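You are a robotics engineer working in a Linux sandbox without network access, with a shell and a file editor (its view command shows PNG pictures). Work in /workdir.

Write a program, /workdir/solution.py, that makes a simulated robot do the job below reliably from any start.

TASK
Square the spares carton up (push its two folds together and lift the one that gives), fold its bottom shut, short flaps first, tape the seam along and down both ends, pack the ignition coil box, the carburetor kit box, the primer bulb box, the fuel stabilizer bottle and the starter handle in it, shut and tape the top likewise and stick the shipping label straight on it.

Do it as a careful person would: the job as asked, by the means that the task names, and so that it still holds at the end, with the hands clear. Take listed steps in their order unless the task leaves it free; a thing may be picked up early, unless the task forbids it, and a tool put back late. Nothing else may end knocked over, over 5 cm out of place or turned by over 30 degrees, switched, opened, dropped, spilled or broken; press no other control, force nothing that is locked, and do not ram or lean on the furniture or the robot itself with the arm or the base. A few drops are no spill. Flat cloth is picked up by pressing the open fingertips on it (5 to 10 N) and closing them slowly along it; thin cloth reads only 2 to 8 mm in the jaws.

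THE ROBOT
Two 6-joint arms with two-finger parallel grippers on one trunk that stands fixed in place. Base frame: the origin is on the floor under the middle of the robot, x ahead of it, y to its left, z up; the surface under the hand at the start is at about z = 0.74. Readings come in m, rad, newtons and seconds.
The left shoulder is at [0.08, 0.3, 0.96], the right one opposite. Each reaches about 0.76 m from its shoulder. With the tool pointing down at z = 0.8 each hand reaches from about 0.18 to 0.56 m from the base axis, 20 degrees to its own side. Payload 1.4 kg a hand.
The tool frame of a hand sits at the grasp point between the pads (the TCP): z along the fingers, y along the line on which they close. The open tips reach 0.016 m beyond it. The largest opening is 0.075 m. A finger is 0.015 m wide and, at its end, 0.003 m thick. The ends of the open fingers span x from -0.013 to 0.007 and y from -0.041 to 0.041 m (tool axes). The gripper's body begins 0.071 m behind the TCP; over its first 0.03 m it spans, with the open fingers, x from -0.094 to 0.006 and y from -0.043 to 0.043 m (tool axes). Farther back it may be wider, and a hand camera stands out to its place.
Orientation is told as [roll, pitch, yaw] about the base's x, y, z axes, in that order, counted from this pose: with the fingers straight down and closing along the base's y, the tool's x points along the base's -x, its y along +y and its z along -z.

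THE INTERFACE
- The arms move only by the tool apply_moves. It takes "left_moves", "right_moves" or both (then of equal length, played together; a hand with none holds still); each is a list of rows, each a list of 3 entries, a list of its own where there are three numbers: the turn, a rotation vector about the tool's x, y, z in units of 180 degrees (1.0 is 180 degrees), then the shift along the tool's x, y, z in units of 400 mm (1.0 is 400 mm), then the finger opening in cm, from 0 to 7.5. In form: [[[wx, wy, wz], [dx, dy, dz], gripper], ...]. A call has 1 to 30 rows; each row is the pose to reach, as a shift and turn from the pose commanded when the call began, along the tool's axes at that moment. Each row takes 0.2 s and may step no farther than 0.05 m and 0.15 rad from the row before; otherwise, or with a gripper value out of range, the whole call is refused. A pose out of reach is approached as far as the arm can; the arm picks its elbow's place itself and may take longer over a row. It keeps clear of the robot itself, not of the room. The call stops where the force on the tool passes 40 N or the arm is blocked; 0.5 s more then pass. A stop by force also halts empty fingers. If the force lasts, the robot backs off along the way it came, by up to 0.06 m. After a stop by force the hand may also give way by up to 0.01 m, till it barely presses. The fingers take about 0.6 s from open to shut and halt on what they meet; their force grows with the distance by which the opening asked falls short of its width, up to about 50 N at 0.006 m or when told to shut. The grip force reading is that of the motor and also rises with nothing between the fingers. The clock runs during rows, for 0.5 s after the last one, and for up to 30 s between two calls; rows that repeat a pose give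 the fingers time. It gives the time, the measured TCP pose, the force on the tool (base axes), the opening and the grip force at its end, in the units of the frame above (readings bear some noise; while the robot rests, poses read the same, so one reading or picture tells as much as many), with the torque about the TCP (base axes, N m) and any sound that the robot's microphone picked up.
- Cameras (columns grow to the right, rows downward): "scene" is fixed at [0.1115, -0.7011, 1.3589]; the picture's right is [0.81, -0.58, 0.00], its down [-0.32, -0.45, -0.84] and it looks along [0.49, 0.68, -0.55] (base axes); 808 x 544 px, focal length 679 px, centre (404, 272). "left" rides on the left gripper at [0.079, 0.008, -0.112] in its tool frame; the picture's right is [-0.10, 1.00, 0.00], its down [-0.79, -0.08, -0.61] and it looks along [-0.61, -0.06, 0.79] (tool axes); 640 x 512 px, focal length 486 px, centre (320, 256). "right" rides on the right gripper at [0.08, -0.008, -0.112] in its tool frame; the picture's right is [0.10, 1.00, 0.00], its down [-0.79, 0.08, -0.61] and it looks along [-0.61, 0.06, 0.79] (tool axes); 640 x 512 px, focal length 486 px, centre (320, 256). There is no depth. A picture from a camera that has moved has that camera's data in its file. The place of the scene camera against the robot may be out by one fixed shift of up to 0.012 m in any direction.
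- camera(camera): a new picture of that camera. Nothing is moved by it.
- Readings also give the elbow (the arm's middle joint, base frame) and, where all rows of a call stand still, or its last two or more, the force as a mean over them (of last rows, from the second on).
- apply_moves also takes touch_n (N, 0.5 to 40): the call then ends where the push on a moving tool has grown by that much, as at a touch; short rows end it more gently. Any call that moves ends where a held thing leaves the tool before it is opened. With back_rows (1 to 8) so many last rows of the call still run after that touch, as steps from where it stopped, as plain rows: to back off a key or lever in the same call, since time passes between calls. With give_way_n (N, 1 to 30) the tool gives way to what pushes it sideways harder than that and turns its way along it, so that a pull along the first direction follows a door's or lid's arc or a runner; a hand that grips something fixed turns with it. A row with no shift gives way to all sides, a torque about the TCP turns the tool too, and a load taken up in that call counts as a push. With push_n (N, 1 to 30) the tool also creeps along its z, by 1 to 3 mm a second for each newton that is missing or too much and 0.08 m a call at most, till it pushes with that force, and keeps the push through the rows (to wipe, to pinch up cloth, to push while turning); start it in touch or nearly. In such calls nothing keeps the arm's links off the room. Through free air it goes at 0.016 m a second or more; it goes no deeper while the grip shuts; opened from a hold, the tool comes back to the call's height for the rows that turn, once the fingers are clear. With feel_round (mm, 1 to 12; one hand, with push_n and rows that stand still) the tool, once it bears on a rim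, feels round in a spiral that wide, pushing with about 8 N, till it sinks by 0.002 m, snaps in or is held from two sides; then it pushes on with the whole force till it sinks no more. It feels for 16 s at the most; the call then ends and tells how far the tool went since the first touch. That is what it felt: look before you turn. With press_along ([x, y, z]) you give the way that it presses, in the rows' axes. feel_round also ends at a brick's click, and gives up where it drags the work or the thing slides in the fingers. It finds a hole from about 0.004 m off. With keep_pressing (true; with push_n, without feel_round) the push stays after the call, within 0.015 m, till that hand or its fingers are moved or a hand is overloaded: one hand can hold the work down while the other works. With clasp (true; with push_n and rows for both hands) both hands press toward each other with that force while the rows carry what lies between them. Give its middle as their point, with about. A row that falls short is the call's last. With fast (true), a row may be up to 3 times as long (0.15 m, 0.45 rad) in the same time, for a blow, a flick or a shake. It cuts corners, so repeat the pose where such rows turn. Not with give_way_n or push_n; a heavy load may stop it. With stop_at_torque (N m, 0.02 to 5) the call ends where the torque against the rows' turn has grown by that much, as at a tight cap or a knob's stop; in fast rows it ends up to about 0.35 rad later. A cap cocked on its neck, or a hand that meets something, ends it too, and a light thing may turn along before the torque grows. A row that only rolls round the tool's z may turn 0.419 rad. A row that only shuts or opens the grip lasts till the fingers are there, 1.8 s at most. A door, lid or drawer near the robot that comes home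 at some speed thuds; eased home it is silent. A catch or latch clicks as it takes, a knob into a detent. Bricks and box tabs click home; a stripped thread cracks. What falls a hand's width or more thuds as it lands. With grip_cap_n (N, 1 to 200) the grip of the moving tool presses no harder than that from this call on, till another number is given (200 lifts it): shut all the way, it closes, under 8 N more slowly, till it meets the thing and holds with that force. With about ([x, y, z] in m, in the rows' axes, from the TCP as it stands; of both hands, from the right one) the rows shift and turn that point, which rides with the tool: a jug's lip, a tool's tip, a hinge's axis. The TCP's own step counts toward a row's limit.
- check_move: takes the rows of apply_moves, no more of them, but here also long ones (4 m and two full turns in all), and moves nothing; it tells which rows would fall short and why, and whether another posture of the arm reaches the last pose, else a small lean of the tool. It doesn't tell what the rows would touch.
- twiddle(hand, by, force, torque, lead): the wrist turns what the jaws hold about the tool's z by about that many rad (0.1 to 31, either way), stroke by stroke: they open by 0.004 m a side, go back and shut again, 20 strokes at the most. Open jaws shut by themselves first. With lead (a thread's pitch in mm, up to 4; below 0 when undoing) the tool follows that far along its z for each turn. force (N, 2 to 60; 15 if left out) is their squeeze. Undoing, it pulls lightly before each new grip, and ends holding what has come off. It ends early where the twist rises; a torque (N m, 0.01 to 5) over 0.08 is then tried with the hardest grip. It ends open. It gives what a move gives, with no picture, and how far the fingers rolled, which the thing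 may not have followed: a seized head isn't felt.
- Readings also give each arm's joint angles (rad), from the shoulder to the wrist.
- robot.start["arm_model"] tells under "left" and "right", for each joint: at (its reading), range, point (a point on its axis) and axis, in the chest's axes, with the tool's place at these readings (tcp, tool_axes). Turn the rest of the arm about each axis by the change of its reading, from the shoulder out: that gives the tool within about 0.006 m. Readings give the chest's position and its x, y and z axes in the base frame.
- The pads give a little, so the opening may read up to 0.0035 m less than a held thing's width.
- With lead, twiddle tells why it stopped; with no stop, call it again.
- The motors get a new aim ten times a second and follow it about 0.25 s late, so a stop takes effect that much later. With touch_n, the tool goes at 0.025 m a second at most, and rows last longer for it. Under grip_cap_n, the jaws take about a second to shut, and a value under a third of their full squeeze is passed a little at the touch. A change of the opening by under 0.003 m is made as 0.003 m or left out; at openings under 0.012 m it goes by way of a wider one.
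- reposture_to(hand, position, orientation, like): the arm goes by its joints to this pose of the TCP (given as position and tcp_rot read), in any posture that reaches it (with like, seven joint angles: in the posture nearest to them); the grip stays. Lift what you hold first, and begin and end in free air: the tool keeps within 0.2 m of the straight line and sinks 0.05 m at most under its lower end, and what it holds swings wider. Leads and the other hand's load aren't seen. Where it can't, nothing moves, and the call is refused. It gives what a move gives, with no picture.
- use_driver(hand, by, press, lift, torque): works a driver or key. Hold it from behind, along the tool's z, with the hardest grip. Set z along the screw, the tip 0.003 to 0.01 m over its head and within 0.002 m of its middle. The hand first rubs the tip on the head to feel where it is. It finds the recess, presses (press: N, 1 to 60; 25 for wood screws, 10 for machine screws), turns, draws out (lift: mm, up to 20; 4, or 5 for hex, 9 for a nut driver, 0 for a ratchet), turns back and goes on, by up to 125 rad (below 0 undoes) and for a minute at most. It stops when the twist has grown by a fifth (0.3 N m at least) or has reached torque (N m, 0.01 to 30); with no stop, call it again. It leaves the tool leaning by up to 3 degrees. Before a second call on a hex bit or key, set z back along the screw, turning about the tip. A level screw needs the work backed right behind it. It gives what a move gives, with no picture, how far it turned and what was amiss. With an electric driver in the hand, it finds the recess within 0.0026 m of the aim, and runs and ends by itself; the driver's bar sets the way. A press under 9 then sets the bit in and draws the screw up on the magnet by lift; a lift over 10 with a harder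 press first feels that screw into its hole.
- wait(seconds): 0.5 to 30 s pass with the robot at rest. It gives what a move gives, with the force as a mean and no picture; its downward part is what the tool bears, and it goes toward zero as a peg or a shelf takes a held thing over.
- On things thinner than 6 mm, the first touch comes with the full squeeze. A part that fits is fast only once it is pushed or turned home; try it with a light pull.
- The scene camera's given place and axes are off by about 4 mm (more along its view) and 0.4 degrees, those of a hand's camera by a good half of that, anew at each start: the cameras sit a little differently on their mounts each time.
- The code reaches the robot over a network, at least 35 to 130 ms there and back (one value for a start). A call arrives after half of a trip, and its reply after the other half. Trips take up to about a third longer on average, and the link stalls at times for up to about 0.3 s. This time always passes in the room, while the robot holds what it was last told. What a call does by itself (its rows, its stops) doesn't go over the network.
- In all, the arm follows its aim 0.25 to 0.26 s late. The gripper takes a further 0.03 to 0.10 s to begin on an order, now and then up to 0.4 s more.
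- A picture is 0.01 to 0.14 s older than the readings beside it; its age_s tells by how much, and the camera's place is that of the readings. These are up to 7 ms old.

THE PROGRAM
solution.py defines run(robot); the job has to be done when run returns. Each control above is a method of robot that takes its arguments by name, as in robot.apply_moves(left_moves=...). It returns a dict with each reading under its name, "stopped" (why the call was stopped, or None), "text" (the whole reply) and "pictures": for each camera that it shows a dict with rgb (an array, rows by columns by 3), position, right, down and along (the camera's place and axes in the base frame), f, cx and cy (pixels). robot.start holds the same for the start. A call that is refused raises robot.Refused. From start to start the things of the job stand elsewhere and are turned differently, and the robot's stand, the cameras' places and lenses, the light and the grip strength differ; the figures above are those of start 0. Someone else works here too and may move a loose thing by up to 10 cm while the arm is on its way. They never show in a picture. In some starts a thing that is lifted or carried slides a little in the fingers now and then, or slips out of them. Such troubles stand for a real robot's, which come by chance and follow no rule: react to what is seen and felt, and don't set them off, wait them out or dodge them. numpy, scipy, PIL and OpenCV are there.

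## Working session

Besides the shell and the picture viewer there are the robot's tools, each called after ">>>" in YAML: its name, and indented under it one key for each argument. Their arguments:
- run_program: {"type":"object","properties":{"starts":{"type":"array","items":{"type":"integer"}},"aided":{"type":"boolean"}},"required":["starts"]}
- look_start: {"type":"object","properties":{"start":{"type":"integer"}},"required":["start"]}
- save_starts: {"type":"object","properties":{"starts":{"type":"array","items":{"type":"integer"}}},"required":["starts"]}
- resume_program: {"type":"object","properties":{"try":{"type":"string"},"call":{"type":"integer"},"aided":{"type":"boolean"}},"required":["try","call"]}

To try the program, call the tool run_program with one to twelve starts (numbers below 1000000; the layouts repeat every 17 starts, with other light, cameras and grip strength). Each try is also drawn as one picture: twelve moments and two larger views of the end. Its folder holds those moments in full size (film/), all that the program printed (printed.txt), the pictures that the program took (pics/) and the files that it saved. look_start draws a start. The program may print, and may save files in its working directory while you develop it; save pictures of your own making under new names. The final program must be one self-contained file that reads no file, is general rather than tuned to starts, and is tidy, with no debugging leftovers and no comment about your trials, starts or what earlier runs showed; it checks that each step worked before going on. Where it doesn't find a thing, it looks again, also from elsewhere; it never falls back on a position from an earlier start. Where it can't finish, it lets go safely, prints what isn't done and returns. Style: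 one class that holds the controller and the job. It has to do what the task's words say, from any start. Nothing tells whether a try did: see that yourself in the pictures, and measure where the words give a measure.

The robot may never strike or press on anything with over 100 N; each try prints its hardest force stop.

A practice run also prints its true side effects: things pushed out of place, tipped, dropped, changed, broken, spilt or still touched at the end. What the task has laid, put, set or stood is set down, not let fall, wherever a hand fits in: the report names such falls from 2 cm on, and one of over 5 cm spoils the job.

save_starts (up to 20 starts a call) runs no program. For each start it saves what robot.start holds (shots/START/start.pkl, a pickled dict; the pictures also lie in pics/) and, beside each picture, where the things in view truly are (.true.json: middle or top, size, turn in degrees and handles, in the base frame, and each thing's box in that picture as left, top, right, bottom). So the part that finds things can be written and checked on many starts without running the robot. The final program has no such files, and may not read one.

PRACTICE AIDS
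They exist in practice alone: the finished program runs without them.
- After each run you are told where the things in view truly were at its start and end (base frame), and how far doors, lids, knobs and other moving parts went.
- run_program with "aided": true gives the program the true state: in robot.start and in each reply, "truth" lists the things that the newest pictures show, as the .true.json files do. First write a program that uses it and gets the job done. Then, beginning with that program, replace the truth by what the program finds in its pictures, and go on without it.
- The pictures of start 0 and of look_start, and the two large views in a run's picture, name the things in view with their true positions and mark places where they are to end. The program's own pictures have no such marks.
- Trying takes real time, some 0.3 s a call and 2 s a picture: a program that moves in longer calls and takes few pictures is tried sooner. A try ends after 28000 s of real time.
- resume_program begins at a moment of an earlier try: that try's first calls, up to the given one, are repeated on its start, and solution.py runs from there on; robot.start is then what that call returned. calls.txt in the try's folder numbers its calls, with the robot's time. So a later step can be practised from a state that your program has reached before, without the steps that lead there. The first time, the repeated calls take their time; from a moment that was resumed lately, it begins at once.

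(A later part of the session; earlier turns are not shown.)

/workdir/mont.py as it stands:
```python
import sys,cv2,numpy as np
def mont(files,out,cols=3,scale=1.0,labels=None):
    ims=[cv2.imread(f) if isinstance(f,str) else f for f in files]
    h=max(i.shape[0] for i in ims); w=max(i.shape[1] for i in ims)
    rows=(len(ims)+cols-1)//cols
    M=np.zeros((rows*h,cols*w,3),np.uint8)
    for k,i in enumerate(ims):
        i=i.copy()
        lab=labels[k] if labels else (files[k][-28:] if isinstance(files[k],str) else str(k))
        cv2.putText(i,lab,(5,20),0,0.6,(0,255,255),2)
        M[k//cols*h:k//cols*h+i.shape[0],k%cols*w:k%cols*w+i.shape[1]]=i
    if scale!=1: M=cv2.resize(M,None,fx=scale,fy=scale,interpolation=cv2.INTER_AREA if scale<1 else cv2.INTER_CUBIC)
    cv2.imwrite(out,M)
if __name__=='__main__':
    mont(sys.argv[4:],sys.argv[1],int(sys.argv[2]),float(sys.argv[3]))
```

```bash
cd /workdir && cat src/i_pack.py && cat src/j_run.py && cat src/z_dev.py && cat e32.py && cat b2.sh && cat rs.sh && cat lt.sh
```

```text
    # ------------------------------------------------------------ packing

    def plan_stowing(self, name):
        axes, slot = about(UP, heading(seam(self.carton, 90)[1])), SPARES[name].slot
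        goal = make_thing(self.carton.origin - (HEIGHT / 2 - 1.5 * CARD) * UP + axes @ slot, axes)
        return self.plan_move(name, goal, HEIGHT + 0.03 - slot[2], np.sign(slot[1]) * vec(0, 5, 10, 14, 17))

    def packed(self, name):
        return box_distance(self.things[name].origin, [(self.carton.origin, self.carton.axes, vec(LENGTH, WIDTH, 1) / 2)])[0] < 0

    def pack(self, name):
        for tries in range(5):
            if self.packed(name):
                return
            self.stand(TOP, self.across)
            plan = self.things[name].axes[2, 2] > 0.5 and self.doubts[name] < 2 and self.plan_stowing(name)
            if plan and (plan.worth > 0.3 or tries):
                self.transfer(name, plan)
                self.trace("packed", plan.hand)  #D
                self.see_carton()
            else:
                self.bring(name, self.work_zone())
        raise RuntimeError(f"the {name} can't be put into the carton")

    # ------------------------------------------------------------ the label

    @staticmethod
    def label_spot(carton, pinch):
        """Where the label is to lie: lengthwise on one of the flaps, with its y away from the end that is pinched."""
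        top, along = seam(carton, 70)
        return make_thing(top + pinch.flap * LABEL_ASIDE * np.cross(along, UP), about(UP, heading(along) - 90))

    def label_pose(self, carton, pinch, angle, rise=0.0, back=0.0):
        """The tool pose in which the label's free end lies on its spot and the label rises from there at this angle."""
        span = 0.99 * (LABEL[1] - pinch.depth)
        place = vec(pinch.aside, LABEL[1] / 2 - span * cos(angle), span * sin(angle) + rise) - back * level(heading(pinch.axes[:, 2]))
        return gripping(self.label_spot(carton, pinch), (place - pinch.axes @ TIP, pinch.axes))

    def plan_label(self, name, bearing):
        """How the right hand pinches the label, by its end or else by a corner, so that it can also lay it on the carton
        when that has this bearing. The fingers meet the label tilted; it then lies in their plane, which slopes as it is laid."""
        thing, feeder, carton = self.things[name], self.things["label feeder"], standing(self.carton, origin=self.across.origin)
        carton = shifted(carton, (0, 0, wrap(bearing - heading(carton.axes[:, 0]), 180)))
        depth, least = (0.022, 14) if name == "label" else (0.014, 28)
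        skew, tilt, flip, slope = np.array(list(product((0, 45, -45, 60, -60, 75, -75), range(least, 50, 7), (0, 180), (12, 20, 28, 35)))).T
        G, flat = (about(UP, skew) @ about(X, -90 - angle) @ about(UP, flip) for angle in (tilt, 0))
        pinches = [SimpleNamespace(aside=0.026 * np.sign(a), depth=depth, flap=1 if a > 0 else -1, slope=b, axes=about(X, -b) @ R)
                   for a, b, R in zip(skew, slope, flat)]
        g, back = LABEL_END + np.outer([pinch.aside for pinch in pinches], X) + depth * Y - G @ TIP, -flat[:, :, 2]
        boxes = self.obstacles("carton", "label feeder", "label", *SPARES) + moved(SHAPES["label feeder"][:1], feeder.origin, feeder.axes)
        stages = [(thing.origin + (g + shift) @ thing.axes.T, thing.axes @ G, boxes + panels(carton)) for shift in (ZERO, 0.04 * back, PEEL)]
        stages += [(*map(np.array, zip(*[self.label_pose(shifted(carton, (0, 0, twist)), pinch, *stage) for pinch in pinches])),
                    boxes, panels(carton)) for stage, twist in product(((45, 0.03), (5,), (5, 0.03, 0.04)), (-4, 4))]
        k, worth = self.best("right", stages, (tilt - least + abs(slope - 28)) / 25 + abs(skew) / 40 + (80 - bearing) / 100, 0)
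        print("   label plan", bearing, k is not None and (skew[k], tilt[k], flip[k], slope[k]), round(worth, 2))  #D
        return SimpleNamespace(worth=worth, place=carton, way=k is not None and (g[k], G[k], back[k], pinches[k]))

    def see_label(self):
        """Looks whether the label juts from the feeder or has dropped against its front, and tells which of the two to go by."""
        feeder, pictures = self.things["label feeder"], [self.photo("scene")]
        edge = vec(*feeder.origin[:2], TABLE) + feeder.axes @ FEEDER_EDGE
        for facing in (-feeder.axes[:, 1], UP):
            pictures += self.view("right", edge, 0.3, facing=facing)
        guesses = [feeder]
        for lean in range(45, 86, 5):
            axes = feeder.axes @ about(X, lean) @ about(UP, 180)
            foot = edge + axes[:, 1] * FEEDER_EDGE[2] / sin(lean)
            guesses.append(make_thing(foot - axes @ (LABEL_END + LABEL[1] * Y), axes))
        self.things.pop("label", None)
        label, share = max((self.match("label", guess, pictures, spread=(0.015, 0.015, 8, 0.008)) for guess in guesses),
                           key=lambda found: found[1])
        print("   label lies", label.origin + label.axes @ LABEL_BOX[0], label.axes[:, 2], round(share, 2), label.seen)  #D
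        if share < 0.5:
            raise RuntimeError("the label is neither on the feeder nor against it")
        if label.axes[2, 2] > 0.9:
            return "label feeder"
        self.things["label"] = label
        return "label"

    def take_label(self, name, place, axes, back, pinch):
        """Pinches the label, coming along its plane, and draws it off the feeder."""
        self.nudge("right", grip=0, hold=6, grip_cap_n=200)
        self.empty_grip = self.reading["right_grasp_force"]
        self.approach("right", name, (place + (pinch.depth + 0.021) * back, axes), 3.0)
        thing = self.things[name]
        self.move({"right": [gripping(thing, (place + (pinch.depth + 0.011) * back, axes))]}, speed=0.04)
        self.settle("right")
        self.move({"right": [gripping(thing, (place, axes))]}, speed=0.04)
        self.trace("at label", "right")  #D
        self.nudge("right", grip=0, hold=5, strict=False, grip_cap_n=200)
        print("   label grip", self.reading["right_width"], self.reading["right_grasp_force"], self.empty_grip)  #D
        self.trace("pinched", "right")  #D
        self.hold("right", "label")
        self.pinch = pinch
        self.things.pop("label", None)
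        self.nudge("right", thing.axes @ PEEL, speed=0.05, strict=False)
        self.trace("peeled", "right")  #D
        hanging = np.array(list(product((-0.025 - pinch.aside, 0.025 - pinch.aside), (0.04, 0.07, 0.1), [0]))) @ about(X, pinch.slope + DROOP)
        self.hand["right"].held = np.c_[hanging @ pinch.axes + TIP, np.full(6, 0.015)]

    def see_pinch(self):
        """Looks from the left hand how far the label has turned between the fingers, so that it is laid straight all the same."""
        pinch, (p, R), sloped = self.pinch, self.pose("right"), about(X, -self.pinch.slope)

        def sheet(change):
            axes = R @ pinch.axes.T @ sloped @ about(UP, change[2]) @ about(X, -DROOP - change[3])
            return p + R @ TIP + axes @ vec(change[0] - pinch.aside, change[1] + LABEL[1] / 2 - pinch.depth, 0), axes, LABEL_BOX[2]

        middle, axes, _ = sheet(np.zeros(4))
        pictures = self.view("left", middle, 0.28, facing=axes[:, 2], held=False)
        change, share, seen = max((fit(lambda trial: [([sheet(trial)], "white")], vec(0, 0, twist, 0), vec(0.006, 0.006, 20, 5), pictures,
                                       FAR, FURNITURE) for twist in (0, 18, -18)), key=lambda found: found[1])
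        t = self.seen.get("shipping label"); print("   pinch seen", f"#{self.n}", change, round(share, 2), seen, round(heading(sheet(change)[1][:, 0]), 1), t and (t["yaw"], t["tilt"], (t["centre"] - sheet(change)[0]).round(3)))  #D
        if share > 0.6 and seen > 40 and abs(change[2]) > 3:
            pinch.axes = sloped @ about(UP, -change[2]) @ sloped.T @ pinch.axes

    def lay_label(self):
        """Lands the label's free end, lowers it taut, and lets go while the left hand holds it down."""
        def pose(*stage):
            return self.label_pose(self.carton, self.pinch, *stage)

        spot, boxes, steep = self.label_spot(self.carton, self.pinch), self.obstacles("carton"), self.pinch.slope + DROOP
        (across, along, _), spots = spot.axes.T, touching(spot.origin, UP, self.turns)
        self.travel("right", *pose(steep, 0.03))
        self.see_pinch()
        low = arm_balls(self.arm["right"], self.solve("right", *pose(5))[0], hand_balls(-1, 0))
        k, _ = self.best("left", [(spots + x * along + z * UP, self.turns, boxes, panels(self.carton), other)
                                  for x, z, other in ((0.035, 0, low), (0.035, 0.03, low), (-0.05, 0, None))],
                         1 + self.turns[:, :, 2] @ unit(UP + 0.5 * along))
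        if k is None:
            raise RuntimeError("the left hand can't press the label on")
        self.move({"right": [pose(steep, 0.03)]}, speed=0.06)
        self.check_carton()
        self.settle("right")
        self.trace("over spot", "right", "left")  #D
        self.move({"right": [pose(angle) for angle in np.linspace(steep, 5, 6)]}, speed=0.04)
        self.hold("right")
        self.travel("left", spots[k] + 0.035 * along + 0.03 * UP, self.turns[k], 0)
        self.move({"left": [(spots[k] + 0.035 * along,), (None, None, None, -6 * UP)]}, speed=0.05)
        self.nudge("right", grip=1.0, hold=2)
        self.move({"right": [pose(5, 0, 0.04), pose(5, 0.04, 0.04)]}, speed=0.04)
        self.park("right")
        way = [(None, None, None, ZERO), (self.aim("left")[0] + 0.008 * UP,)]
        for i, x in enumerate(np.linspace(0.047, -0.047, 6)):
            for y in (0.025, 0, -0.025)[::1 - 2 * (i % 2)]:
                p = spots[k] + x * along + y * across
                way += [(p + gap * UP, None, None, -push * UP) for gap, push in (
                    (0.008, 0), (0, 2.4), (0, 4.8), (0, 4.8), (0, 2.4), (0.008, 0))]
        self.move({"left": way}, speed=0.14)
        self.nudge("left", 0.04 * UP)
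        self.trace("labelled", "left")  #D

    def label(self):
        if not self.hand["right"].load:
            name = self.see_label() if self.failures else "label feeder"
            plan = self.good_enough((self.plan_label(name, bearing) for bearing in range(80, 19, -10)), 0.7)
            if not plan.way:
                raise RuntimeError("the label is out of reach")
            self.stand(TOP, plan.place)
            self.park("left")
            self.take_label(name, *plan.way)
        self.lay_label()

    def check_label(self):
        """Looks whether the label lies straight on the top."""
        self.see_carton()
        guess = self.label_spot(self.carton, self.pinch)
        pictures = [picture for h in HANDS for picture in self.view(h, guess.origin, 0.3, facing=UP)]
        change, share, seen = fit(lambda trial: [(moved([(ZERO, *LABEL_BOX[1:])], **vars(shifted(guess, trial))), "white")],
                                  ZERO, POSE_SPREAD, pictures, FAR, FURNITURE)
        print("   label seen", change, round(share, 2), seen, self.T.get("shipping label", {}).get("yaw"))  #D
        if share < 0.5 or abs(change[2]) > 8:
            raise RuntimeError("the label doesn't lie straight on the carton")

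    # ------------------------------------------------------------ the whole job

    def open_top(self):
        self.stand(TOP, self.across)
        self.splay(TOP, SHORT, -80)

    def let_go(self):
        """Takes the hands off what they touch, and sets down what they hold where it came from."""
        self.move({h: [(*self.pose(h), None, ZERO)] for h in HANDS}, speed=0.05, strict=False)
        for h in HANDS:
            self.back_off(h)
        for h, hand in self.hand.items():
            if hand.load in WARES:
                self.put(h, self.homes[hand.load])

    def recover(self):
        """Lets go, and looks at the carton and for what has fallen. What fell over the carton and isn't beside it lies in it."""
        self.let_go()
        if self.across:
            self.see_carton()
        if self.astray:
            name, h = self.astray
            try:
                self.see(name, h)
            except RuntimeError:
                if name not in SPARES or not self.packed(name):
                    raise
            if name in SPARES:
                self.homes.pop(name, None)
            self.astray = None

    def attempt(self, step, *args):
        """Does a step; after a failure it lets go, looks and tries again. Tells whether the step was done."""
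        for self.failures in range(7):
            try:
                if self.failures:
                    self.recover()
                step(*args)
                return True
            except (RuntimeError, self.robot.Refused) as trouble:
                print("Trouble:", trouble)
                self.note()  #D
        return False

    def begin(self):
        self.survey()
        self.choose_places()

    def steps(self):
        def shut(end, name):
            return [(f"folding the {name}'s short flaps", self.shut_short, end),
                    (f"folding the {name}'s long flaps", self.shut_long, end), (f"taping the {name}", self.tape, end)]

        return [("finding the things", self.begin), ("squaring the carton up", self.square_up), *shut(BOTTOM, "bottom"),
                ("standing the carton upright", self.open_top), *[(f"packing the {name}", self.pack, name) for name in SPARES],
                *shut(TOP, "top"), ("labelling the carton", self.label), ("checking the label", self.check_label)]

    def work(self, steps):
        while steps and self.attempt(*steps[0][1:]):
            self.mark(steps[0][0])  #D
            steps = steps[1:]
        if steps:
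            self.attempt(self.let_go)
            print("Not done:", ", ".join(step[0] for step in steps))
        for h in HANDS:
            self.attempt(self.park, h)


from scipy.optimize import least_squares
import pickle, os, time as _time, traceback
np.set_printoptions(precision=4, suppress=True, linewidth=220)
_LOG = open("log.txt", "w") if os.getcwd() != "/workdir" else __import__("sys").stdout
_print = print
def print(*a): _LOG.write(" ".join(str(x) for x in a) + "\n"); _LOG.flush()
WN = ["front", "right", "back", "left"]
class Spy:
    def __init__(s, robot, dev): s.robot, s.dev, s.start, s.Refused = robot, dev, robot.start, robot.Refused
    def __getattr__(s, name):
        def call(**kw):
            r = getattr(s.robot, name)(**kw); s.dev.n += 1; s.dev.upd(r)
            x = [l for l in r.get("text", "").split("\n") if l and not l.startswith(("t:", "left_", "right_", "chest", "right joints", "left joints", "stops so far"))]
            if r.get("stopped") or "out of reach" in r.get("text", ""): print("  STOP", s.dev.n, x)
            elif name != "camera" and x: print("  TEXT", s.dev.n, x)
            return r
        return call
def true_pose(t, n): return vec(*t["centre"][:2], t["yaw"] - 90 * (n == "starter handle"))
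class Dev(Packer):
    def __init__(s, robot, state=None):
        s.n = 0; s.k = 0; s.T = {}; s.seen = {}; s.upd(robot.start); s._fake = getattr(robot, "rows", None) == 0
        start = robot.start
        if state:
            first = pickle.load(open(f"/workdir/runs/{state[0]}/pics.pkl", "rb"))
            robot.start = start = dict(first, **{k: v for k, v in start.items() if k != "pictures"})
        else: pickle.dump(start, open("pics.pkl", "wb"))
        super().__init__(Spy(robot, s))
        if state:
            pickle.dump(first, open("pics.pkl", "wb"))
            f = open(f"/workdir/runs/{state[0]}/states.pkl", "rb"); got = None
            try:
                while True:
                    n, b = pickle.load(f)
                    if n <= state[1]: got = b
            except EOFError: pass
            s.__dict__.update(pickle.loads(got)); s.n = state[1]
            for c in [s.carton, s.across, s.slanted, *s.maybe]:
                if c and not hasattr(c, "taped"): c.taped = ()
            for h in HANDS:
                if not hasattr(s.hand[h], "grasp"): s.hold(h)
    def upd(s, r):
        if r.get("truth"): s.seen = {t["name"].replace("red ", ""): t for t in r["truth"]}; s.T.update(s.seen)
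    def keep(s, picture, shot, cover):
        if s._fake: return
        rec = dict(n=s.n, t=s.reading["t"], png=cv2.imencode(".png", shot["rgb"], [16, 1])[1], cover=np.float32(cover), truth=s.seen,
                   **{k: v for k, v in vars(picture).items() if k != "image"})
        picture.n = s.n
        with open("pics.pkl", "ab") as f: pickle.dump(rec, f)
    def off(s, name, thing):
        if name == "carton":
            c = s.true_carton(s.T)
            if c is None: return "?"
            R = thing.axes @ c.axes.T
            return "%.0f %.0f %.0f mm %.1f deg sk %.0f/%.0f" % (*(1e3 * (thing.origin - c.origin)), np.degrees(rotvec_of(R))[2], thing.skew, c.skew)
        if name not in s.T: return "at %.3f %.3f %.0f" % (*thing.origin[:2], heading(thing.axes[:, 0]))
        t = true_pose(s.T[name], name)
        return "%.0f %.0f mm %.1f deg" % (*(1e3 * (thing.origin[:2] - t[:2])), wrap(heading(thing.axes[:, 0]) - t[2], 180 if "box" in name else 360))
    def judge(s, name, found):
        print("   find", name[:7], f"#{s.n}", " | ".join(s.off(name, t) + " %.2f %d" % (sh, t.seen) for t, sh in sorted(found, key=lambda x: -x[1])[:2]))
    def mark(s, name):
        print("MARK", name, "call", s.n, "t", s.reading["t"], "cpu %.0f" % _time.process_time()); s.save()
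    def save(s):
        b = pickle.dumps({k: v for k, v in s.__dict__.items() if k not in ("robot", "reading", "turns") and not k.startswith("_")})
        with open("states.pkl", "ab") as f: pickle.dump((s.n, b), f)
    def play(s, rows, **kw):
        s.save()
        try: return super().play(rows, **kw)
        finally: s.save()
    def true_carton(s, T=None):
        T = s.seen if T is None else T
        c = altered(s.carton) if s.carton else make_carton(ZERO, np.eye(3), 2.); c.flaps = c.flaps.copy(); names = {"spares carton": 0}
        for i, w in enumerate(WN):
            if i: names[f"spares carton {w} wall"] = i
            for e, en in enumerate(("bottom", "top")):
                n = f"spares carton {w} {en} flap"; names[n] = 4 + 4 * e + i
                if n in T: c.flaps[e, i] = T[n]["now"]
            if i and f"spares carton {w} wall" in T: a = T[f"spares carton {w} wall"]["now"]; c.skew = 180 - a if i == 2 else a
        c0 = altered(c, origin=ZERO, axes=np.eye(3)); P = panels(c0); A, B = [], []
        for n, k in names.items():
            if n in T:
                A.append(P[k][0]); B.append(T[n]["centre"])
                if k >= 4: A.append(flap_frame(c0, k // 4 - 1, k % 4, 0)[0]); B.append(T[n]["pivot"])
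        if len(A) < 4: return None
        A, B = np.array(A), np.array(B); R = Rotation.align_vectors(B - B.mean(0), A - A.mean(0))[0].as_matrix()
        c.axes, c.origin = R, B.mean(0) - R @ A.mean(0); c.known = [k for n, k in names.items() if n in T]
        return c
    def show(s, c):
        if c is None: return "unseen"
        z = c.axes[:, 2]; f = lambda e: " ".join("%d" % c.flaps[e, i] if 4 + 4 * e + i in getattr(c, "known", range(12)) else "?" for i in range(4))
        return f"at {c.origin.round(3)} x {heading(c.axes[:, 0]):.1f} z {z.round(2)} skew {c.skew:.0f} bot [{f(0)}] top [{f(1)}]"
    def rep(s, *hands):
        for h in hands or HANDS:
            (p, R), (a, Ra) = s.pose(h), s.aim(h)
            print(f"  #{s.n} t={s.reading['t']} {h[0]} pt", s.point(h).round(3), "e", (1e3 * (s.point(h) - a - Ra @ s.hand[h].contact)).round(1), "deg", np.degrees(rotvec_of(R @ Ra.T)).round(1), "F", s.reading[h + "_ft_force"], "w", s.reading[h + "_width"], s.reading[h + "_grasp_force"])
    def snap(s, name, *cams):
        s.k += 1; T = {}
        for c in cams or ("scene",):
            p = s.robot.camera(camera=c)["pictures"][c]; T.update(s.seen)
            cv2.imwrite(f"s{s.k:02d}_{name}_{c}.jpg", np.ascontiguousarray(p["rgb"][:, :, ::-1]), [1, 90])
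        c = s.true_carton(T); print("==", name, f"#{s.n}", s.show(c)); return c
    def true_things(s):
        s.things = {n: make_thing(vec(*t["centre"][:2], TABLE if n not in SPARES else t["foot_top_z"][0]), about(UP, true_pose(t, n)[2])) for n, t in s.T.items() if n in SHAPES}
    def trace(s, name, *cams):
        s.snap(name, "scene", *cams); s.rep()
    def sweep(s,works,goal):
        ok=super().sweep(works,goal)
        if s._fake:
            s.move({w.hand:[w.at(goal)] for w in works})
            for w in works: w.angle=goal
        return ok or s._fake
    def note(s):
        print("    at", " < ".join(f"{f.name}:{f.lineno}" for f in traceback.extract_tb(__import__("sys").exc_info()[2])[::-1][:5]), f"#{s.n}"); s.snap("trouble")
def run(robot):
    d = Dev(robot)
    try: d.work(d.steps())
    except Exception: print(traceback.format_exc()[-900:])
    d.snap("end")
#!/bin/bash
cat src/[a-y]_*.py src/z_dev.py "$@" > solution.py; python3 -m py_compile solution.py
#!/bin/bash
# rs.sh RUN CALL "first step words" N  -> solution.py continues N steps from there
cat > e34.py <<F
def run(robot):
    d = Dev(robot, state=('$1',$2))
    steps = d.steps(); i = next(i for i, s in enumerate(steps) if "$3" in s[0])
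    try: $5; d.work(steps[i:i+$4])
    except Exception: print(traceback.format_exc()[-900:])
    d.snap("end")
F
sed -i 's/try: ; /try: /' e34.py; ./b2.sh e34.py
#!/bin/bash
# lt.sh RUN : troubles of a run, short
for d in runs/$1_*; do echo "== ${d:14}"; grep "Trouble\|^    at \|Not done\|label seen\|Traceback\|Error" $d/log.txt | sed 's/ < attempt:[0-9]*//; s/Trouble: //; s/; the commanded pose.*//; s/check_holds:[0-9]* < //; s/play:[0-9]* < //g' | tr '\n' '|' | sed 's/|    at / @/g' | tr '|' '\n' | sed 's/:[0-9][0-9]*//g' | cut -c1-150 | awk '{k=$0; sub(/#[0-9]+/,"",k); if(k==p){n++}else{if(n)print "   x" n+1; n=0; print}; p=k} END{if(n)print "   x" n+1}'; done
```

```bash
cd /workdir && sed -n 1,112p src/d_move.py
```

```text
class Packer:
    """The controller of both arms, and the job."""

    def __init__(self, robot):
        self.robot, self.reading = robot, robot.start
        chest, chest_axes = np.array(self.reading["chest position"]), np.array(self.reading["chest axes"])
        self.arm = {h: make_arm(self.reading["arm_model"][h], chest, chest_axes) for h in HANDS}
        self.hand = {h: SimpleNamespace(grip=7.5) for h in HANDS}
        self.turns, self.random, self.failures = tool_turns(), np.random.default_rng(0), 0
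        self.things, self.carton, self.maybe, self.scene_error, self.tints = {}, None, [], np.zeros(6), {}
        self.table = self.across = self.slanted = self.pinch = None
        self.heard, self.runs, self.empty_grip = "", 0, 0.0
        self.astray, self.doubts, self.homes, self.sealed = None, Counter(), {}, set()
        for h in HANDS:
            (p, R), (eye, axes) = self.read_pose(h), camera_pose(self.reading["pictures"][h])
            self.arm[h].mount = (eye - p) @ R, R.T @ axes
            self.hold(h)
            self.resync(h)

    # ------------------------------------------------------------ where the arms are

    def angles(self, h):
        return np.array(self.reading[h + "_joint angles"])[JOINTS]

    def commanded(self, h):
        """The pose that the motors are aiming at, from the torques that they give."""
        arm, q = self.arm[h], self.angles(h)
        p, _, P, A = forward(arm, q)
        torques = joint_torques(P, A, p, self.reading[h + "_ft_force"]) + A @ self.reading[h + "_wrist_torque"]
        p, R, _, _ = forward(arm, q - torques / STIFFNESS)
        return p[0], R[0]

    def read_pose(self, h):
        turned = Rotation.from_euler("xyz", self.reading[h + "_tcp_rot"]).as_matrix()
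        return np.array(self.reading[h + "_position"]), turned @ DOWN

    def load_torques(self, h, q, push):
        """The torques about the joints of what the hand carries and of the answer to its push."""
        hand = self.hand[h]
        p, R, P, A = forward(self.arm[h], q)
        return joint_torques(P, A, p + R @ hand.middle, -hand.weight * UP) - joint_torques(P, A, p + R @ hand.contact, push)

    def posture(self, h):
        """The joint angles as they truly are."""
        arm, q = self.arm[h], self.angles(h)
        return q + arm.error[:6] + FLEX * (own_weight(arm, q) + self.load_torques(h, q, self.hand[h].push))[0]

    def pose_at(self, h, q):
        p, R, _, _ = forward(self.arm[h], q)
        return p[0] + self.arm[h].error[6:9], R[0]

    def pose(self, h):
        return self.pose_at(h, self.posture(h))

    def aim(self, h):
        return self.pose_at(h, self.hand[h].q)

    def point(self, h):
        """Where the point that the hand works with is."""
        p, R = self.pose(h)
        return p + R @ self.hand[h].contact

    def felt(self, h):
        """The force with which the hand pushes, from how far it has stayed behind its aim."""
        hand = self.hand[h]
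        p, R, P, A = forward(self.arm[h], hand.q)
        levers = np.cross(A[0], p + R @ hand.contact - P[0]) / (STIFFNESS * FRICTION)[:, None]
        return hand.push + np.linalg.lstsq(levers, (hand.q - self.posture(h)) / FRICTION, rcond=None)[0]

    def solve(self, h, p, R):
        return inverse(self.arm[h], p - self.arm[h].error[6:9], R)

    def resync(self, h):
        hand = self.hand[h]
        hand.push, hand.lag, hand.trim = ZERO, np.zeros(6), np.zeros(6)
        hand.q, hand.command = self.posture(h), self.read_pose(h)

    def hold(self, h, name=None, grasp=None):
        """Notes what a hand holds, and how."""
        hand = self.hand[h]
        hand.load, hand.grasp, hand.weight, hand.middle, hand.contact, hand.held = name, grasp, 0.0, ZERO, TIP, np.zeros((0, 4))
        if name in WARES:
            ware, (place, axes) = WARES[name], grasp
            hand.weight, hand.middle = ware.weight, (ware.middle - place) @ axes
            hand.contact = (ROLLER - place) @ axes if name == "tape gun" else TIP
            hand.held = np.c_[(ware.balls[:, :3] - place) @ axes, ware.balls[:, 3]]

    def held_thing(self, h, grasp=None):
        (p, R), (place, axes) = self.pose(h), grasp or self.hand[h].grasp
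        return make_thing(p - R @ axes.T @ place, R @ axes.T)

    def check_holds(self):
        """Notes what has left a hand as lying on the table below it."""
        for h, hand in self.hand.items():
            if hand.load in WARES and self.reading[h + "_width"] < jaw_width(hand.load, hand.grasp) - 0.012:
                name, thing = hand.load, self.held_thing(h)
                self.things[name], self.astray = lying(name, thing.origin, about(UP, heading(thing.axes[:, 0]))), (name, h)
                self.hold(h)
                raise RuntimeError(f"the {name} has slipped out of the {h} hand")
            if hand.load == "label" and self.reading[h + "_grasp_force"] < 1.12 * self.empty_grip:
                self.hold(h)
                raise RuntimeError("the label isn't between the fingers")

    # ------------------------------------------------------------ moving

    def play(self, rows, **options):
        """Runs {hand: (postures, grips, pushes)}, with aims that make up for load, friction and the arms' errors."""
        aims, lags = {}, {}
        for h, (q, grip, push) in rows.items():
            arm, hand = self.arm[h], self.hand[h]
```

```bash
cd /workdir && grep -h "STOP" runs/08[49]_*/log.txt runs/09*/log.txt | grep "out of reach" | cut -c1-330 | sed 's/^ *STOP//' | head -50; grep -n "commanded" src/*.py
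```

```text
 96 ["right hand out of reach, approached as far as the arm can: row 5 (row 5: the arm would meet the robot's body; short by 0.004 m and 0.017 rad)"]
 485 ['left hand out of reach, approached as far as the arm can: row 6 (row 6: joint 4 at its end (1 is at the shoulder); short by 0.018 m and 0.035 rad)']
 647 ['left hand out of reach, approached as far as the arm can: row 3 (row 3: joint 4 at its end (1 is at the shoulder); short by 0.006 m and 0.0 rad)']
 111 ["right hand out of reach, approached as far as the arm can: row 7 (row 7: the arm would meet the robot's body; short by 0.003 m and 0.0 rad)"]
 114 ["right hand out of reach, approached as far as the arm can: row 2 (row 2: the arm would meet the robot's body; short by 0.012 m and 0.017 rad)"]
 115 ["right hand out of reach, approached as far as the arm can: row 2 (row 2: the arm would meet the robot's body; short by 0.014 m and 0.017 rad)"]
 111 ["right hand out of reach, approached as far as the arm can: row 7 (row 7: the arm would meet the robot's body; short by 0.003 m and 0.0 rad)"]
src/d_move.py:27:    def commanded(self, h):
```

```bash
cd /workdir && cat e40.py && cat e41.py && tail -32 runs/090_start66/log.txt | cut -c1-260 && sed -n 105,118p runs/090_start66/calls.txt | cut -c1-200
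```

```text
def run(robot):
    d = Dev(robot)
    try:
        d.attempt(d.begin)
        d.carton = standing(bent(bent(d.across, 0, range(4), 90), 1, range(4), 90))
        plan = d.good_enough((d.plan_label("label feeder", bearing) for bearing in range(80, 19, -10)), 0.7)
        d.carton = plan.place
        d.park("left"); d.take_label("label feeder", *plan.way)
        for k in range(2):
            d.travel("right", *d.label_pose(d.carton, d.pinch, d.pinch.slope + DROOP, 0.03))
            d.see_pinch(); d.snap("held", "left"); print("   spot", heading(d.label_spot(d.carton, d.pinch).axes[:, 0]))
    except Exception: print(traceback.format_exc()[-900:])
def run(robot):
    d = Dev(robot, state=('090_start66', 110))
    def show(tag, h):
        (p, R), (pb, Rb), (pr, Rr) = d.commanded(h), d.hand[h].command, d.read_pose(h)
        print("   cmd", tag, h, "est-belief", (1e3 * (p - pb)).round(1), np.degrees(rotvec_of(R @ Rb.T)).round(1), "read-belief", (1e3 * (pr - pb)).round(1), np.degrees(rotvec_of(Rr @ Rb.T)).round(1), d.reading[h + "_ft_force"], d.reading[h + "_wrist_torque"])
    try:
        for h in HANDS: show("start", h)
        for t in (0.5, 1, 3, 3):
            d.wait(t)
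            for h in HANDS: show(t, h)
        for k in range(3):
            d.view("left", vec(0.4, 0.1 + 0.15 * k, 0.74), 0.3); show("view", "left")
            for t in (1, 3): d.wait(t); show(t, "left")
    except Exception: print(traceback.format_exc()[-900:])
   calibrated 28 0.83
   calibrated 28 0.83
   table [-0.0722 -0.0696  2.0218] 0.59 852
   calibrated 41 0.76
   places [0.39  0.    0.863] [ 0.42  -0.02   0.863] 143.99999999999997
   label plan 80 False -inf
   label plan 70 False -inf
   label plan 60 False -inf
   label plan 50 False -inf
   label plan 40 False -inf
   label plan 30 (np.int64(60), np.int64(42), np.int64(180), np.int64(28)) -2.37
   label plan 20 (np.int64(60), np.int64(42), np.int64(180), np.int64(28)) -2.47
   approach label f -2 4 mm 0.1 deg -> -4 3 mm 0.3 deg dz 1 0.98 55 []
== at label #107 at [ 0.258 -0.309  0.746] x -124.5 z [ 0.82 -0.57 -0.  ] skew 2 bot [0 ? 0 0] top [? ? 0 ?]
  #107 t=223.0 l pt [0.273 0.446 1.036] e [ 0.2 -2.5 -0.9] deg [-0.3  0.1 -0.2] F [0.5, 0.6, 0.6] w 0.0 38.5
  #107 t=223.0 r pt [ 0.005 -0.493  0.816] e [-2.9  0.6 -0.1] deg [-0.2  0.3  0.2] F [-1.7, 0.6, -0.1] w 0.0301 0.1
   label grip 0.001 50.1 38.6
== pinched #110 at [ 0.258 -0.309  0.746] x -124.5 z [ 0.82 -0.57 -0.  ] skew 2 bot [0 ? 0 0] top [? 0 0 ?]
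  #110 t=225.1 l pt [0.273 0.447 1.036] e [ 0.  -2.2 -0.9] deg [-0.2  0.1 -0.2] F [0.8, 0.3, 0.5] w 0.0 38.2
  #110 t=225.1 r pt [ 0.004 -0.495  0.83 ] e [-3.9 -1.1 13.6] deg [-0.2 -0.7 -1. ] F [-9.0, -0.5, 11.4] w 0.001 50.1
  STOP 111 ["right hand out of reach, approached as far as the arm can: row 7 (row 7: the arm would meet the robot's body; short by 0.003 m and 0.0 rad)"]
== peeled #113 at [ 0.258 -0.309  0.746] x -124.5 z [ 0.82 -0.57 -0.  ] skew 2 bot [0 ? 0 0] top [? 0 0 ?]
  #113 t=227.2 l pt [0.273 0.447 1.036] e [ 0.  -2.2 -0.9] deg [-0.2  0.1 -0.2] F [0.6, 0.8, 0.1] w 0.0 38.8
  #113 t=227.2 r pt [-0.016 -0.459  0.848] e [ 0.  0. -0.] deg [0. 0. 0.] F [0.3, -0.7, -1.3] w 0.0 48.4
  STOP 114 ["right hand out of reach, approached as far as the arm can: row 2 (row 2: the arm would meet the robot's body; short by 0.012 m and 0.017 rad)"]
  STOP 115 ["right hand out of reach, approached as far as the arm can: row 2 (row 2: the arm would meet the robot's body; short by 0.014 m and 0.017 rad)"]
   pinch seen #119 [-0.0013  0.0016  0.8098 -0.566 ] 0.78 46 -57.4 (-51.0, 40, array([-0.004,  0.005,  0.   ]))
== held #120 at [ 0.258 -0.309  0.746] x -124.6 z [ 0.82 -0.57  0.  ] skew 2 bot [0 ? 0 0] top [0 ? 0 0]
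   spot -59.99999999999999
   pinch seen #123 [-0.0008  0.0027  1.0586 -0.4302] 0.8 46 -57.2 (-51.0, 40, array([-0.005,  0.005,  0.001]))
== held #124 at [ 0.258 -0.309  0.746] x -124.6 z [ 0.82 -0.57  0.  ] skew 2 bot [0 ? 0 0] top [0 ? 0 0]
   spot -59.99999999999999
105 223.0 s apply_moves
106 223.0 s camera
107 223.1 s camera
108 225.1 s apply_moves
109 225.1 s camera
110 225.2 s camera
111 227.2 s apply_moves
112 227.2 s camera
113 227.3 s camera
114 231.7 s apply_moves
115 235.8 s apply_moves
116 243.8 s apply_moves
117 244.5 s apply_moves
118 248.5 s apply_moves
```

```bash
cd /workdir && cat src/b_things.py | sed -n 1,218p | grep -n -i "label\|feeder\|PEEL\|DROOP\|COLUMN\|FURNITURE" ; grep -n "COLUMN\|FURNITURE =\|FRICTION\|STIFFNESS\|FLEX" src/a_geo.py; sed -n '/^def hand_balls/,/^def arm_balls/p' src/*.py | head -40
```

```text
10:FURNITURE = [(vec(0.5, 0, TABLE - 0.05), np.eye(3), vec(0.6, 0.9, 0.05)),
49:# The label's feeder has its front toward -y, and the label juts out over it. A label that is held droops by so many degrees.
50:LABEL, LABEL_END, PEEL = vec(0.076, 0.114, 0), vec(0, -0.083, 0.075), vec(0, -0.072, 0.054)
51:FEEDER_EDGE, LABEL_ASIDE, DROOP = vec(0, -0.06, 0.074), 0.028, 14
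52:LABEL_BOX = (LABEL_END + LABEL[1] / 2 * Y, np.eye(3), LABEL / 2 + 0.0002 * UP)
57:SHAPES["label feeder"] = [(0.0375 * UP, np.eye(3), vec(0.06, 0.059, 0.0375)), LABEL_BOX]
58:SHAPES["label"] = [LABEL_BOX]
77:LOOKS["label feeder"] = [([(vec(0, 0.003, 0.0365), np.eye(3), vec(0.0575, 0.053, 0.036)), LABEL_BOX], "dark grey white"),
78:                         ([LABEL_BOX], "white")]
80:LOOKS["label"] = [([LABEL_BOX], "white")]
81:ON_TABLE = ["tape gun", "label feeder", "leaflet", *list(SPARES)[::-1]]
24:STIFFNESS = np.array([80.0, 80.0, 80.0, 10.0, 10.0, 10.0])
25:FRICTION = np.array([0.007, 0.007, 0.010, 0.009, 0.007, 0.009])
26:FLEX = np.radians([0.09, 0.09, 0.12, 0.3, 0.3, 0.3])
28:COLUMN, ARM_BALLS = np.array([0.06, 0.3, 0.0]), 11
def hand_balls(side, opening):
    """Balls (x, y, z, radius) in the tool's axes that fill the hand; the first four are the fingertips."""
    gap = opening / 200
    balls = [(x, s * (gap + 0.0015), 0.0135, 0.0025) for s in (-1, 1) for x in (-0.006, 0.0)]
    for z, back, radius in ((0.003, -0.011, 0.003), (-0.008, -0.016, 0.004), (-0.02, -0.03, 0.006),
                            (-0.034, -0.05, 0.008), (-0.048, -0.068, 0.01), (-0.062, -0.086, 0.011)):
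        for x in np.linspace(back + radius, 0.006 - radius, int((0.006 - back) / (2.6 * radius)) + 1):
            balls += [(x, s * (gap + radius), z, radius) for s in (-1, 1)]
    balls += [(x, y, -0.086, 0.017) for x in (-0.079, -0.044, -0.009) for y in (-0.029, 0, 0.029)]
    balls += [(-0.044, 0, -0.115, 0.034), (-0.044, 0, -0.15, 0.034)]
    balls += [(0.01, side * 0.004, -0.125, 0.012), (0.035, side * 0.006, -0.125, 0.009),
              (0.058, side * 0.007, -0.124, 0.009), (0.087, side * 0.008, -0.123, 0.021)]
    return np.array(balls)


def arm_balls(arm, q, carried):
```

```bash
cd /workdir && for f in runs/089_*/log.txt runs/090_*/log.txt; do echo "${f:5:11} $(grep 'label plan' $f | tail -1 | sed 's/np.int64//g')"; grep -A2 "== pinched\|== peeled" $f | grep " r pt" | cut -c1-150; done
```

```text
089_start40    label plan 40 ((0), (28), (0), (28)) 0.71
  #795 t=1234.7 r pt [ 0.4   -0.3    0.827] e [0.3 0.1 9.2] deg [-0.6 -2.   0.2] F [-3.0, 2.2, 2.7] w 0.0 51.2
  #798 t=1237.2 r pt [ 0.329 -0.275  0.867] e [-4.7 -1.9 -4. ] deg [-0.2  0.4  0.5] F [0.0, -0.3, -1.0] w 0.0 50.7
089_start43 
089_start44    label plan 80 ((0), (28), (180), (28)) 1.29
  #886 t=1352.2 r pt [ 0.52  -0.448  0.821] e [ 2.4 -1.2 10.9] deg [ 1.6 -1.9  0.5] F [-0.5, -0.1, 2.2] w 0.0001 53.9
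  #889 t=1354.7 r pt [ 0.456 -0.492  0.856] e [-4.4 -1.1 -7.3] deg [0.6 0.6 0. ] F [0.5, 1.3, -0.4] w 0.0001 54.1
089_start46 
089_start47    label plan 20 ((0), (42), (0), (28)) 0.08
  #888 t=1395.2 r pt [ 0.432 -0.293  0.831] e [-0. -0.  0.] deg [-0.  0. -0.] F [-2.5, -1.5, 4.2] w 0.0 58.7
  #891 t=1398.0 r pt [ 0.353 -0.28   0.876] e [-8.1  0.  -8.9] deg [0.2 2.6 0.1] F [1.9, -0.3, -0.5] w 0.0 58.5
089_start49 
089_start50    label plan 80 ((0), (28), (180), (28)) 1.07
  #867 t=1390.3 r pt [ 0.592 -0.355  0.821] e [3.4 4.6 8.1] deg [ 0.1 -1.6  0.4] F [-4.0, 0.2, 1.3] w 0.0002 56.0
  #870 t=1393.0 r pt [ 0.517 -0.35   0.863] e [-0.6  0.2 -4.2] deg [ 0.1  0.2 -0.1] F [1.5, -0.8, -0.8] w 0.0002 55.7
089_start51    label plan 80 ((0), (28), (180), (28)) 1.29
  #888 t=1369.2 r pt [ 0.482 -0.353  0.821] e [-2.5 -0.8  7.9] deg [ 1.4 -2.   0.7] F [-5.4, -0.5, 5.6] w 0.0 49.4
  #891 t=1371.6 r pt [ 0.416 -0.386  0.861] e [-4.4 -1.4 -6.3] deg [-0.3  0.3 -0.8] F [1.1, -0.3, -1.6] w 0.0 50.2
089_start53    label plan 20 ((0), (49), (0), (28)) -0.44
  #862 t=1368.7 r pt [ 0.397 -0.362  0.831] e [12.7 -1.3 16.6] deg [-0.3 -3.5  0.4] F [-10.1, -2.5, 10.7] w 0.0 50.2
  #865 t=1371.6 r pt [ 0.313 -0.348  0.868] e [-0.6 -1.  -0.5] deg [-0.4  0.4 -0.3] F [1.2, -1.3, 0.8] w 0.0 49.7
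089_start56    label plan 80 ((0), (42), (180), (28)) 0.73
  #879 t=1382.1 r pt [ 0.479 -0.301  0.828] e [ 8.7  5.2 15.6] deg [ 0.1 -3.2  0.5] F [-6.7, -1.8, 6.7] w 0.0 58.2
  #882 t=1384.8 r pt [ 0.395 -0.301  0.86 ] e [-4.2  1.9 -5.8] deg [ 0.2  1.2 -0.1] F [2.2, 1.2, -0.1] w 0.0 57.7
089_start58    label plan 30 ((0), (28), (0), (28)) 0.73
  #817 t=1259.5 r pt [ 0.502 -0.257  0.824] e [ 0.5 -0.9  9.4] deg [-1.3 -1.2 -1.3] F [-3.2, 0.9, 2.9] w 0.0001 52.5
  #820 t=1261.9 r pt [ 0.438 -0.213  0.861] e [-5.6  0.4 -7.5] deg [-0.4  1.1  0.1] F [0.6, 0.4, -1.8] w 0.0001 51.8
089_start66    label plan 20 ((60), (42), (180), (28)) -2.48
  #1627 t=2654.7 r pt [ 0.002 -0.499  0.825] e [-4.2 -5.   8.2] deg [-0.9 -0.5 -0.4] F [-5.8, -0.4, 7.8] w 0.0018 49.6
  #1630 t=2657.4 r pt [-0.031 -0.448  0.869] e [ -7.3 -19.6  -1.1] deg [-4.6  0.3 -3. ] F [0.6, -3.5, -1.4] w 0.0 47.3
090_start15    label plan 20 ((60), (42), (180), (28)) -2.46
  #110 t=233.3 r pt [ 0.012 -0.499  0.834] e [ 1.  -5.2 17.2] deg [-1.3 -2.1 -1.9] F [-3.1, -1.0, 7.6] w 0.0 49.1
  #113 t=236.2 r pt [-0.025 -0.447  0.871] e [ -6.9 -19.6  -0.2] deg [-4.4  0.  -3.4] F [1.0, -3.7, -1.6] w 0.0 48.7
090_start2/    label plan 20 ((0), (49), (0), (28)) -0.44
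  #91 t=202.2 r pt [ 0.39  -0.368  0.832] e [ 9.8 -4.6 18.5] deg [-0.9 -4.5  0. ] F [-11.6, 1.2, 14.2] w 0.0 50.1
  #94 t=204.8 r pt [ 0.307 -0.354  0.864] e [-2.6 -3.9 -3.3] deg [-0.5  0.4 -0.8] F [0.6, 0.4, -0.4] w 0.0 49.7
090_start32    label plan 20 ((60), (42), (180), (28)) -2.52
  #113 t=258.9 r pt [ 0.004 -0.492  0.828] e [-6.1 -3.2 11.5] deg [-0.9  0.2 -1.1] F [-9.5, 0.2, 9.9] w 0.0015 50.4
  #116 t=261.6 r pt [-0.024 -0.44   0.87 ] e [ -7.  -17.    0.1] deg [-3.8  0.3 -3.3] F [0.2, -1.8, -1.7] w 0.0 48.8
090_start49    label plan 20 ((60), (42), (180), (28)) -2.43
  #110 t=225.6 r pt [ 0.013 -0.495  0.833] e [ 2.5 -4.3 17.6] deg [-0.2 -2.4 -1.5] F [-5.0, -2.3, 8.7] w 0.0 49.1
  #113 t=228.4 r pt [-0.024 -0.446  0.868] e [ -5.1 -20.6  -1.6] deg [-4.6  0.3 -3.5] F [2.3, -4.1, -3.1] w 0.0 49.3
090_start66    label plan 20 ((60), (42), (180), (28)) -2.47
  #110 t=225.1 r pt [ 0.004 -0.495  0.83 ] e [-3.9 -1.1 13.6] deg [-0.2 -0.7 -1. ] F [-9.0, -0.5, 11.4] w 0.001 50.1
  #113 t=227.2 r pt [-0.016 -0.459  0.848] e [ 0.  0. -0.] deg [0. 0. 0.] F [0.3, -0.7, -1.3] w 0.0 48.4
090_start7/    label plan 20 ((0), (28), (0), (28)) 0.48
  #92 t=209.3 r pt [ 0.504 -0.247  0.824] e [1.4 0.5 9. ] deg [-1.4 -1.4 -0.7] F [-4.0, 1.9, 3.2] w 0.0 52.4
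  #95 t=212.2 r pt [ 0.443 -0.203  0.863] e [-1.   2.1 -5.2] deg [-0.1  0.9  0.4] F [0.6, 0.4, -1.2] w 0.0 51.9
```

```bash
cd /workdir && ls runs/090_start15/*.jpg runs/090_start32/*.jpg && python3 mont.py v/a.png 3 0.7 runs/090_start15/s0[123]*.jpg
```

```text
runs/090_start15/s01_at label_right.jpg
runs/090_start15/s01_at label_scene.jpg
runs/090_start15/s02_pinched_right.jpg
runs/090_start15/s02_pinched_scene.jpg
runs/090_start15/s03_peeled_right.jpg
runs/090_start15/s03_peeled_scene.jpg
runs/090_start15/s04_held_left.jpg
runs/090_start32/s01_at label_right.jpg
runs/090_start32/s01_at label_scene.jpg
runs/090_start32/s02_pinched_right.jpg
runs/090_start32/s02_pinched_scene.jpg
runs/090_start32/s03_peeled_right.jpg
runs/090_start32/s03_peeled_scene.jpg
runs/090_start32/s04_held_left.jpg
```

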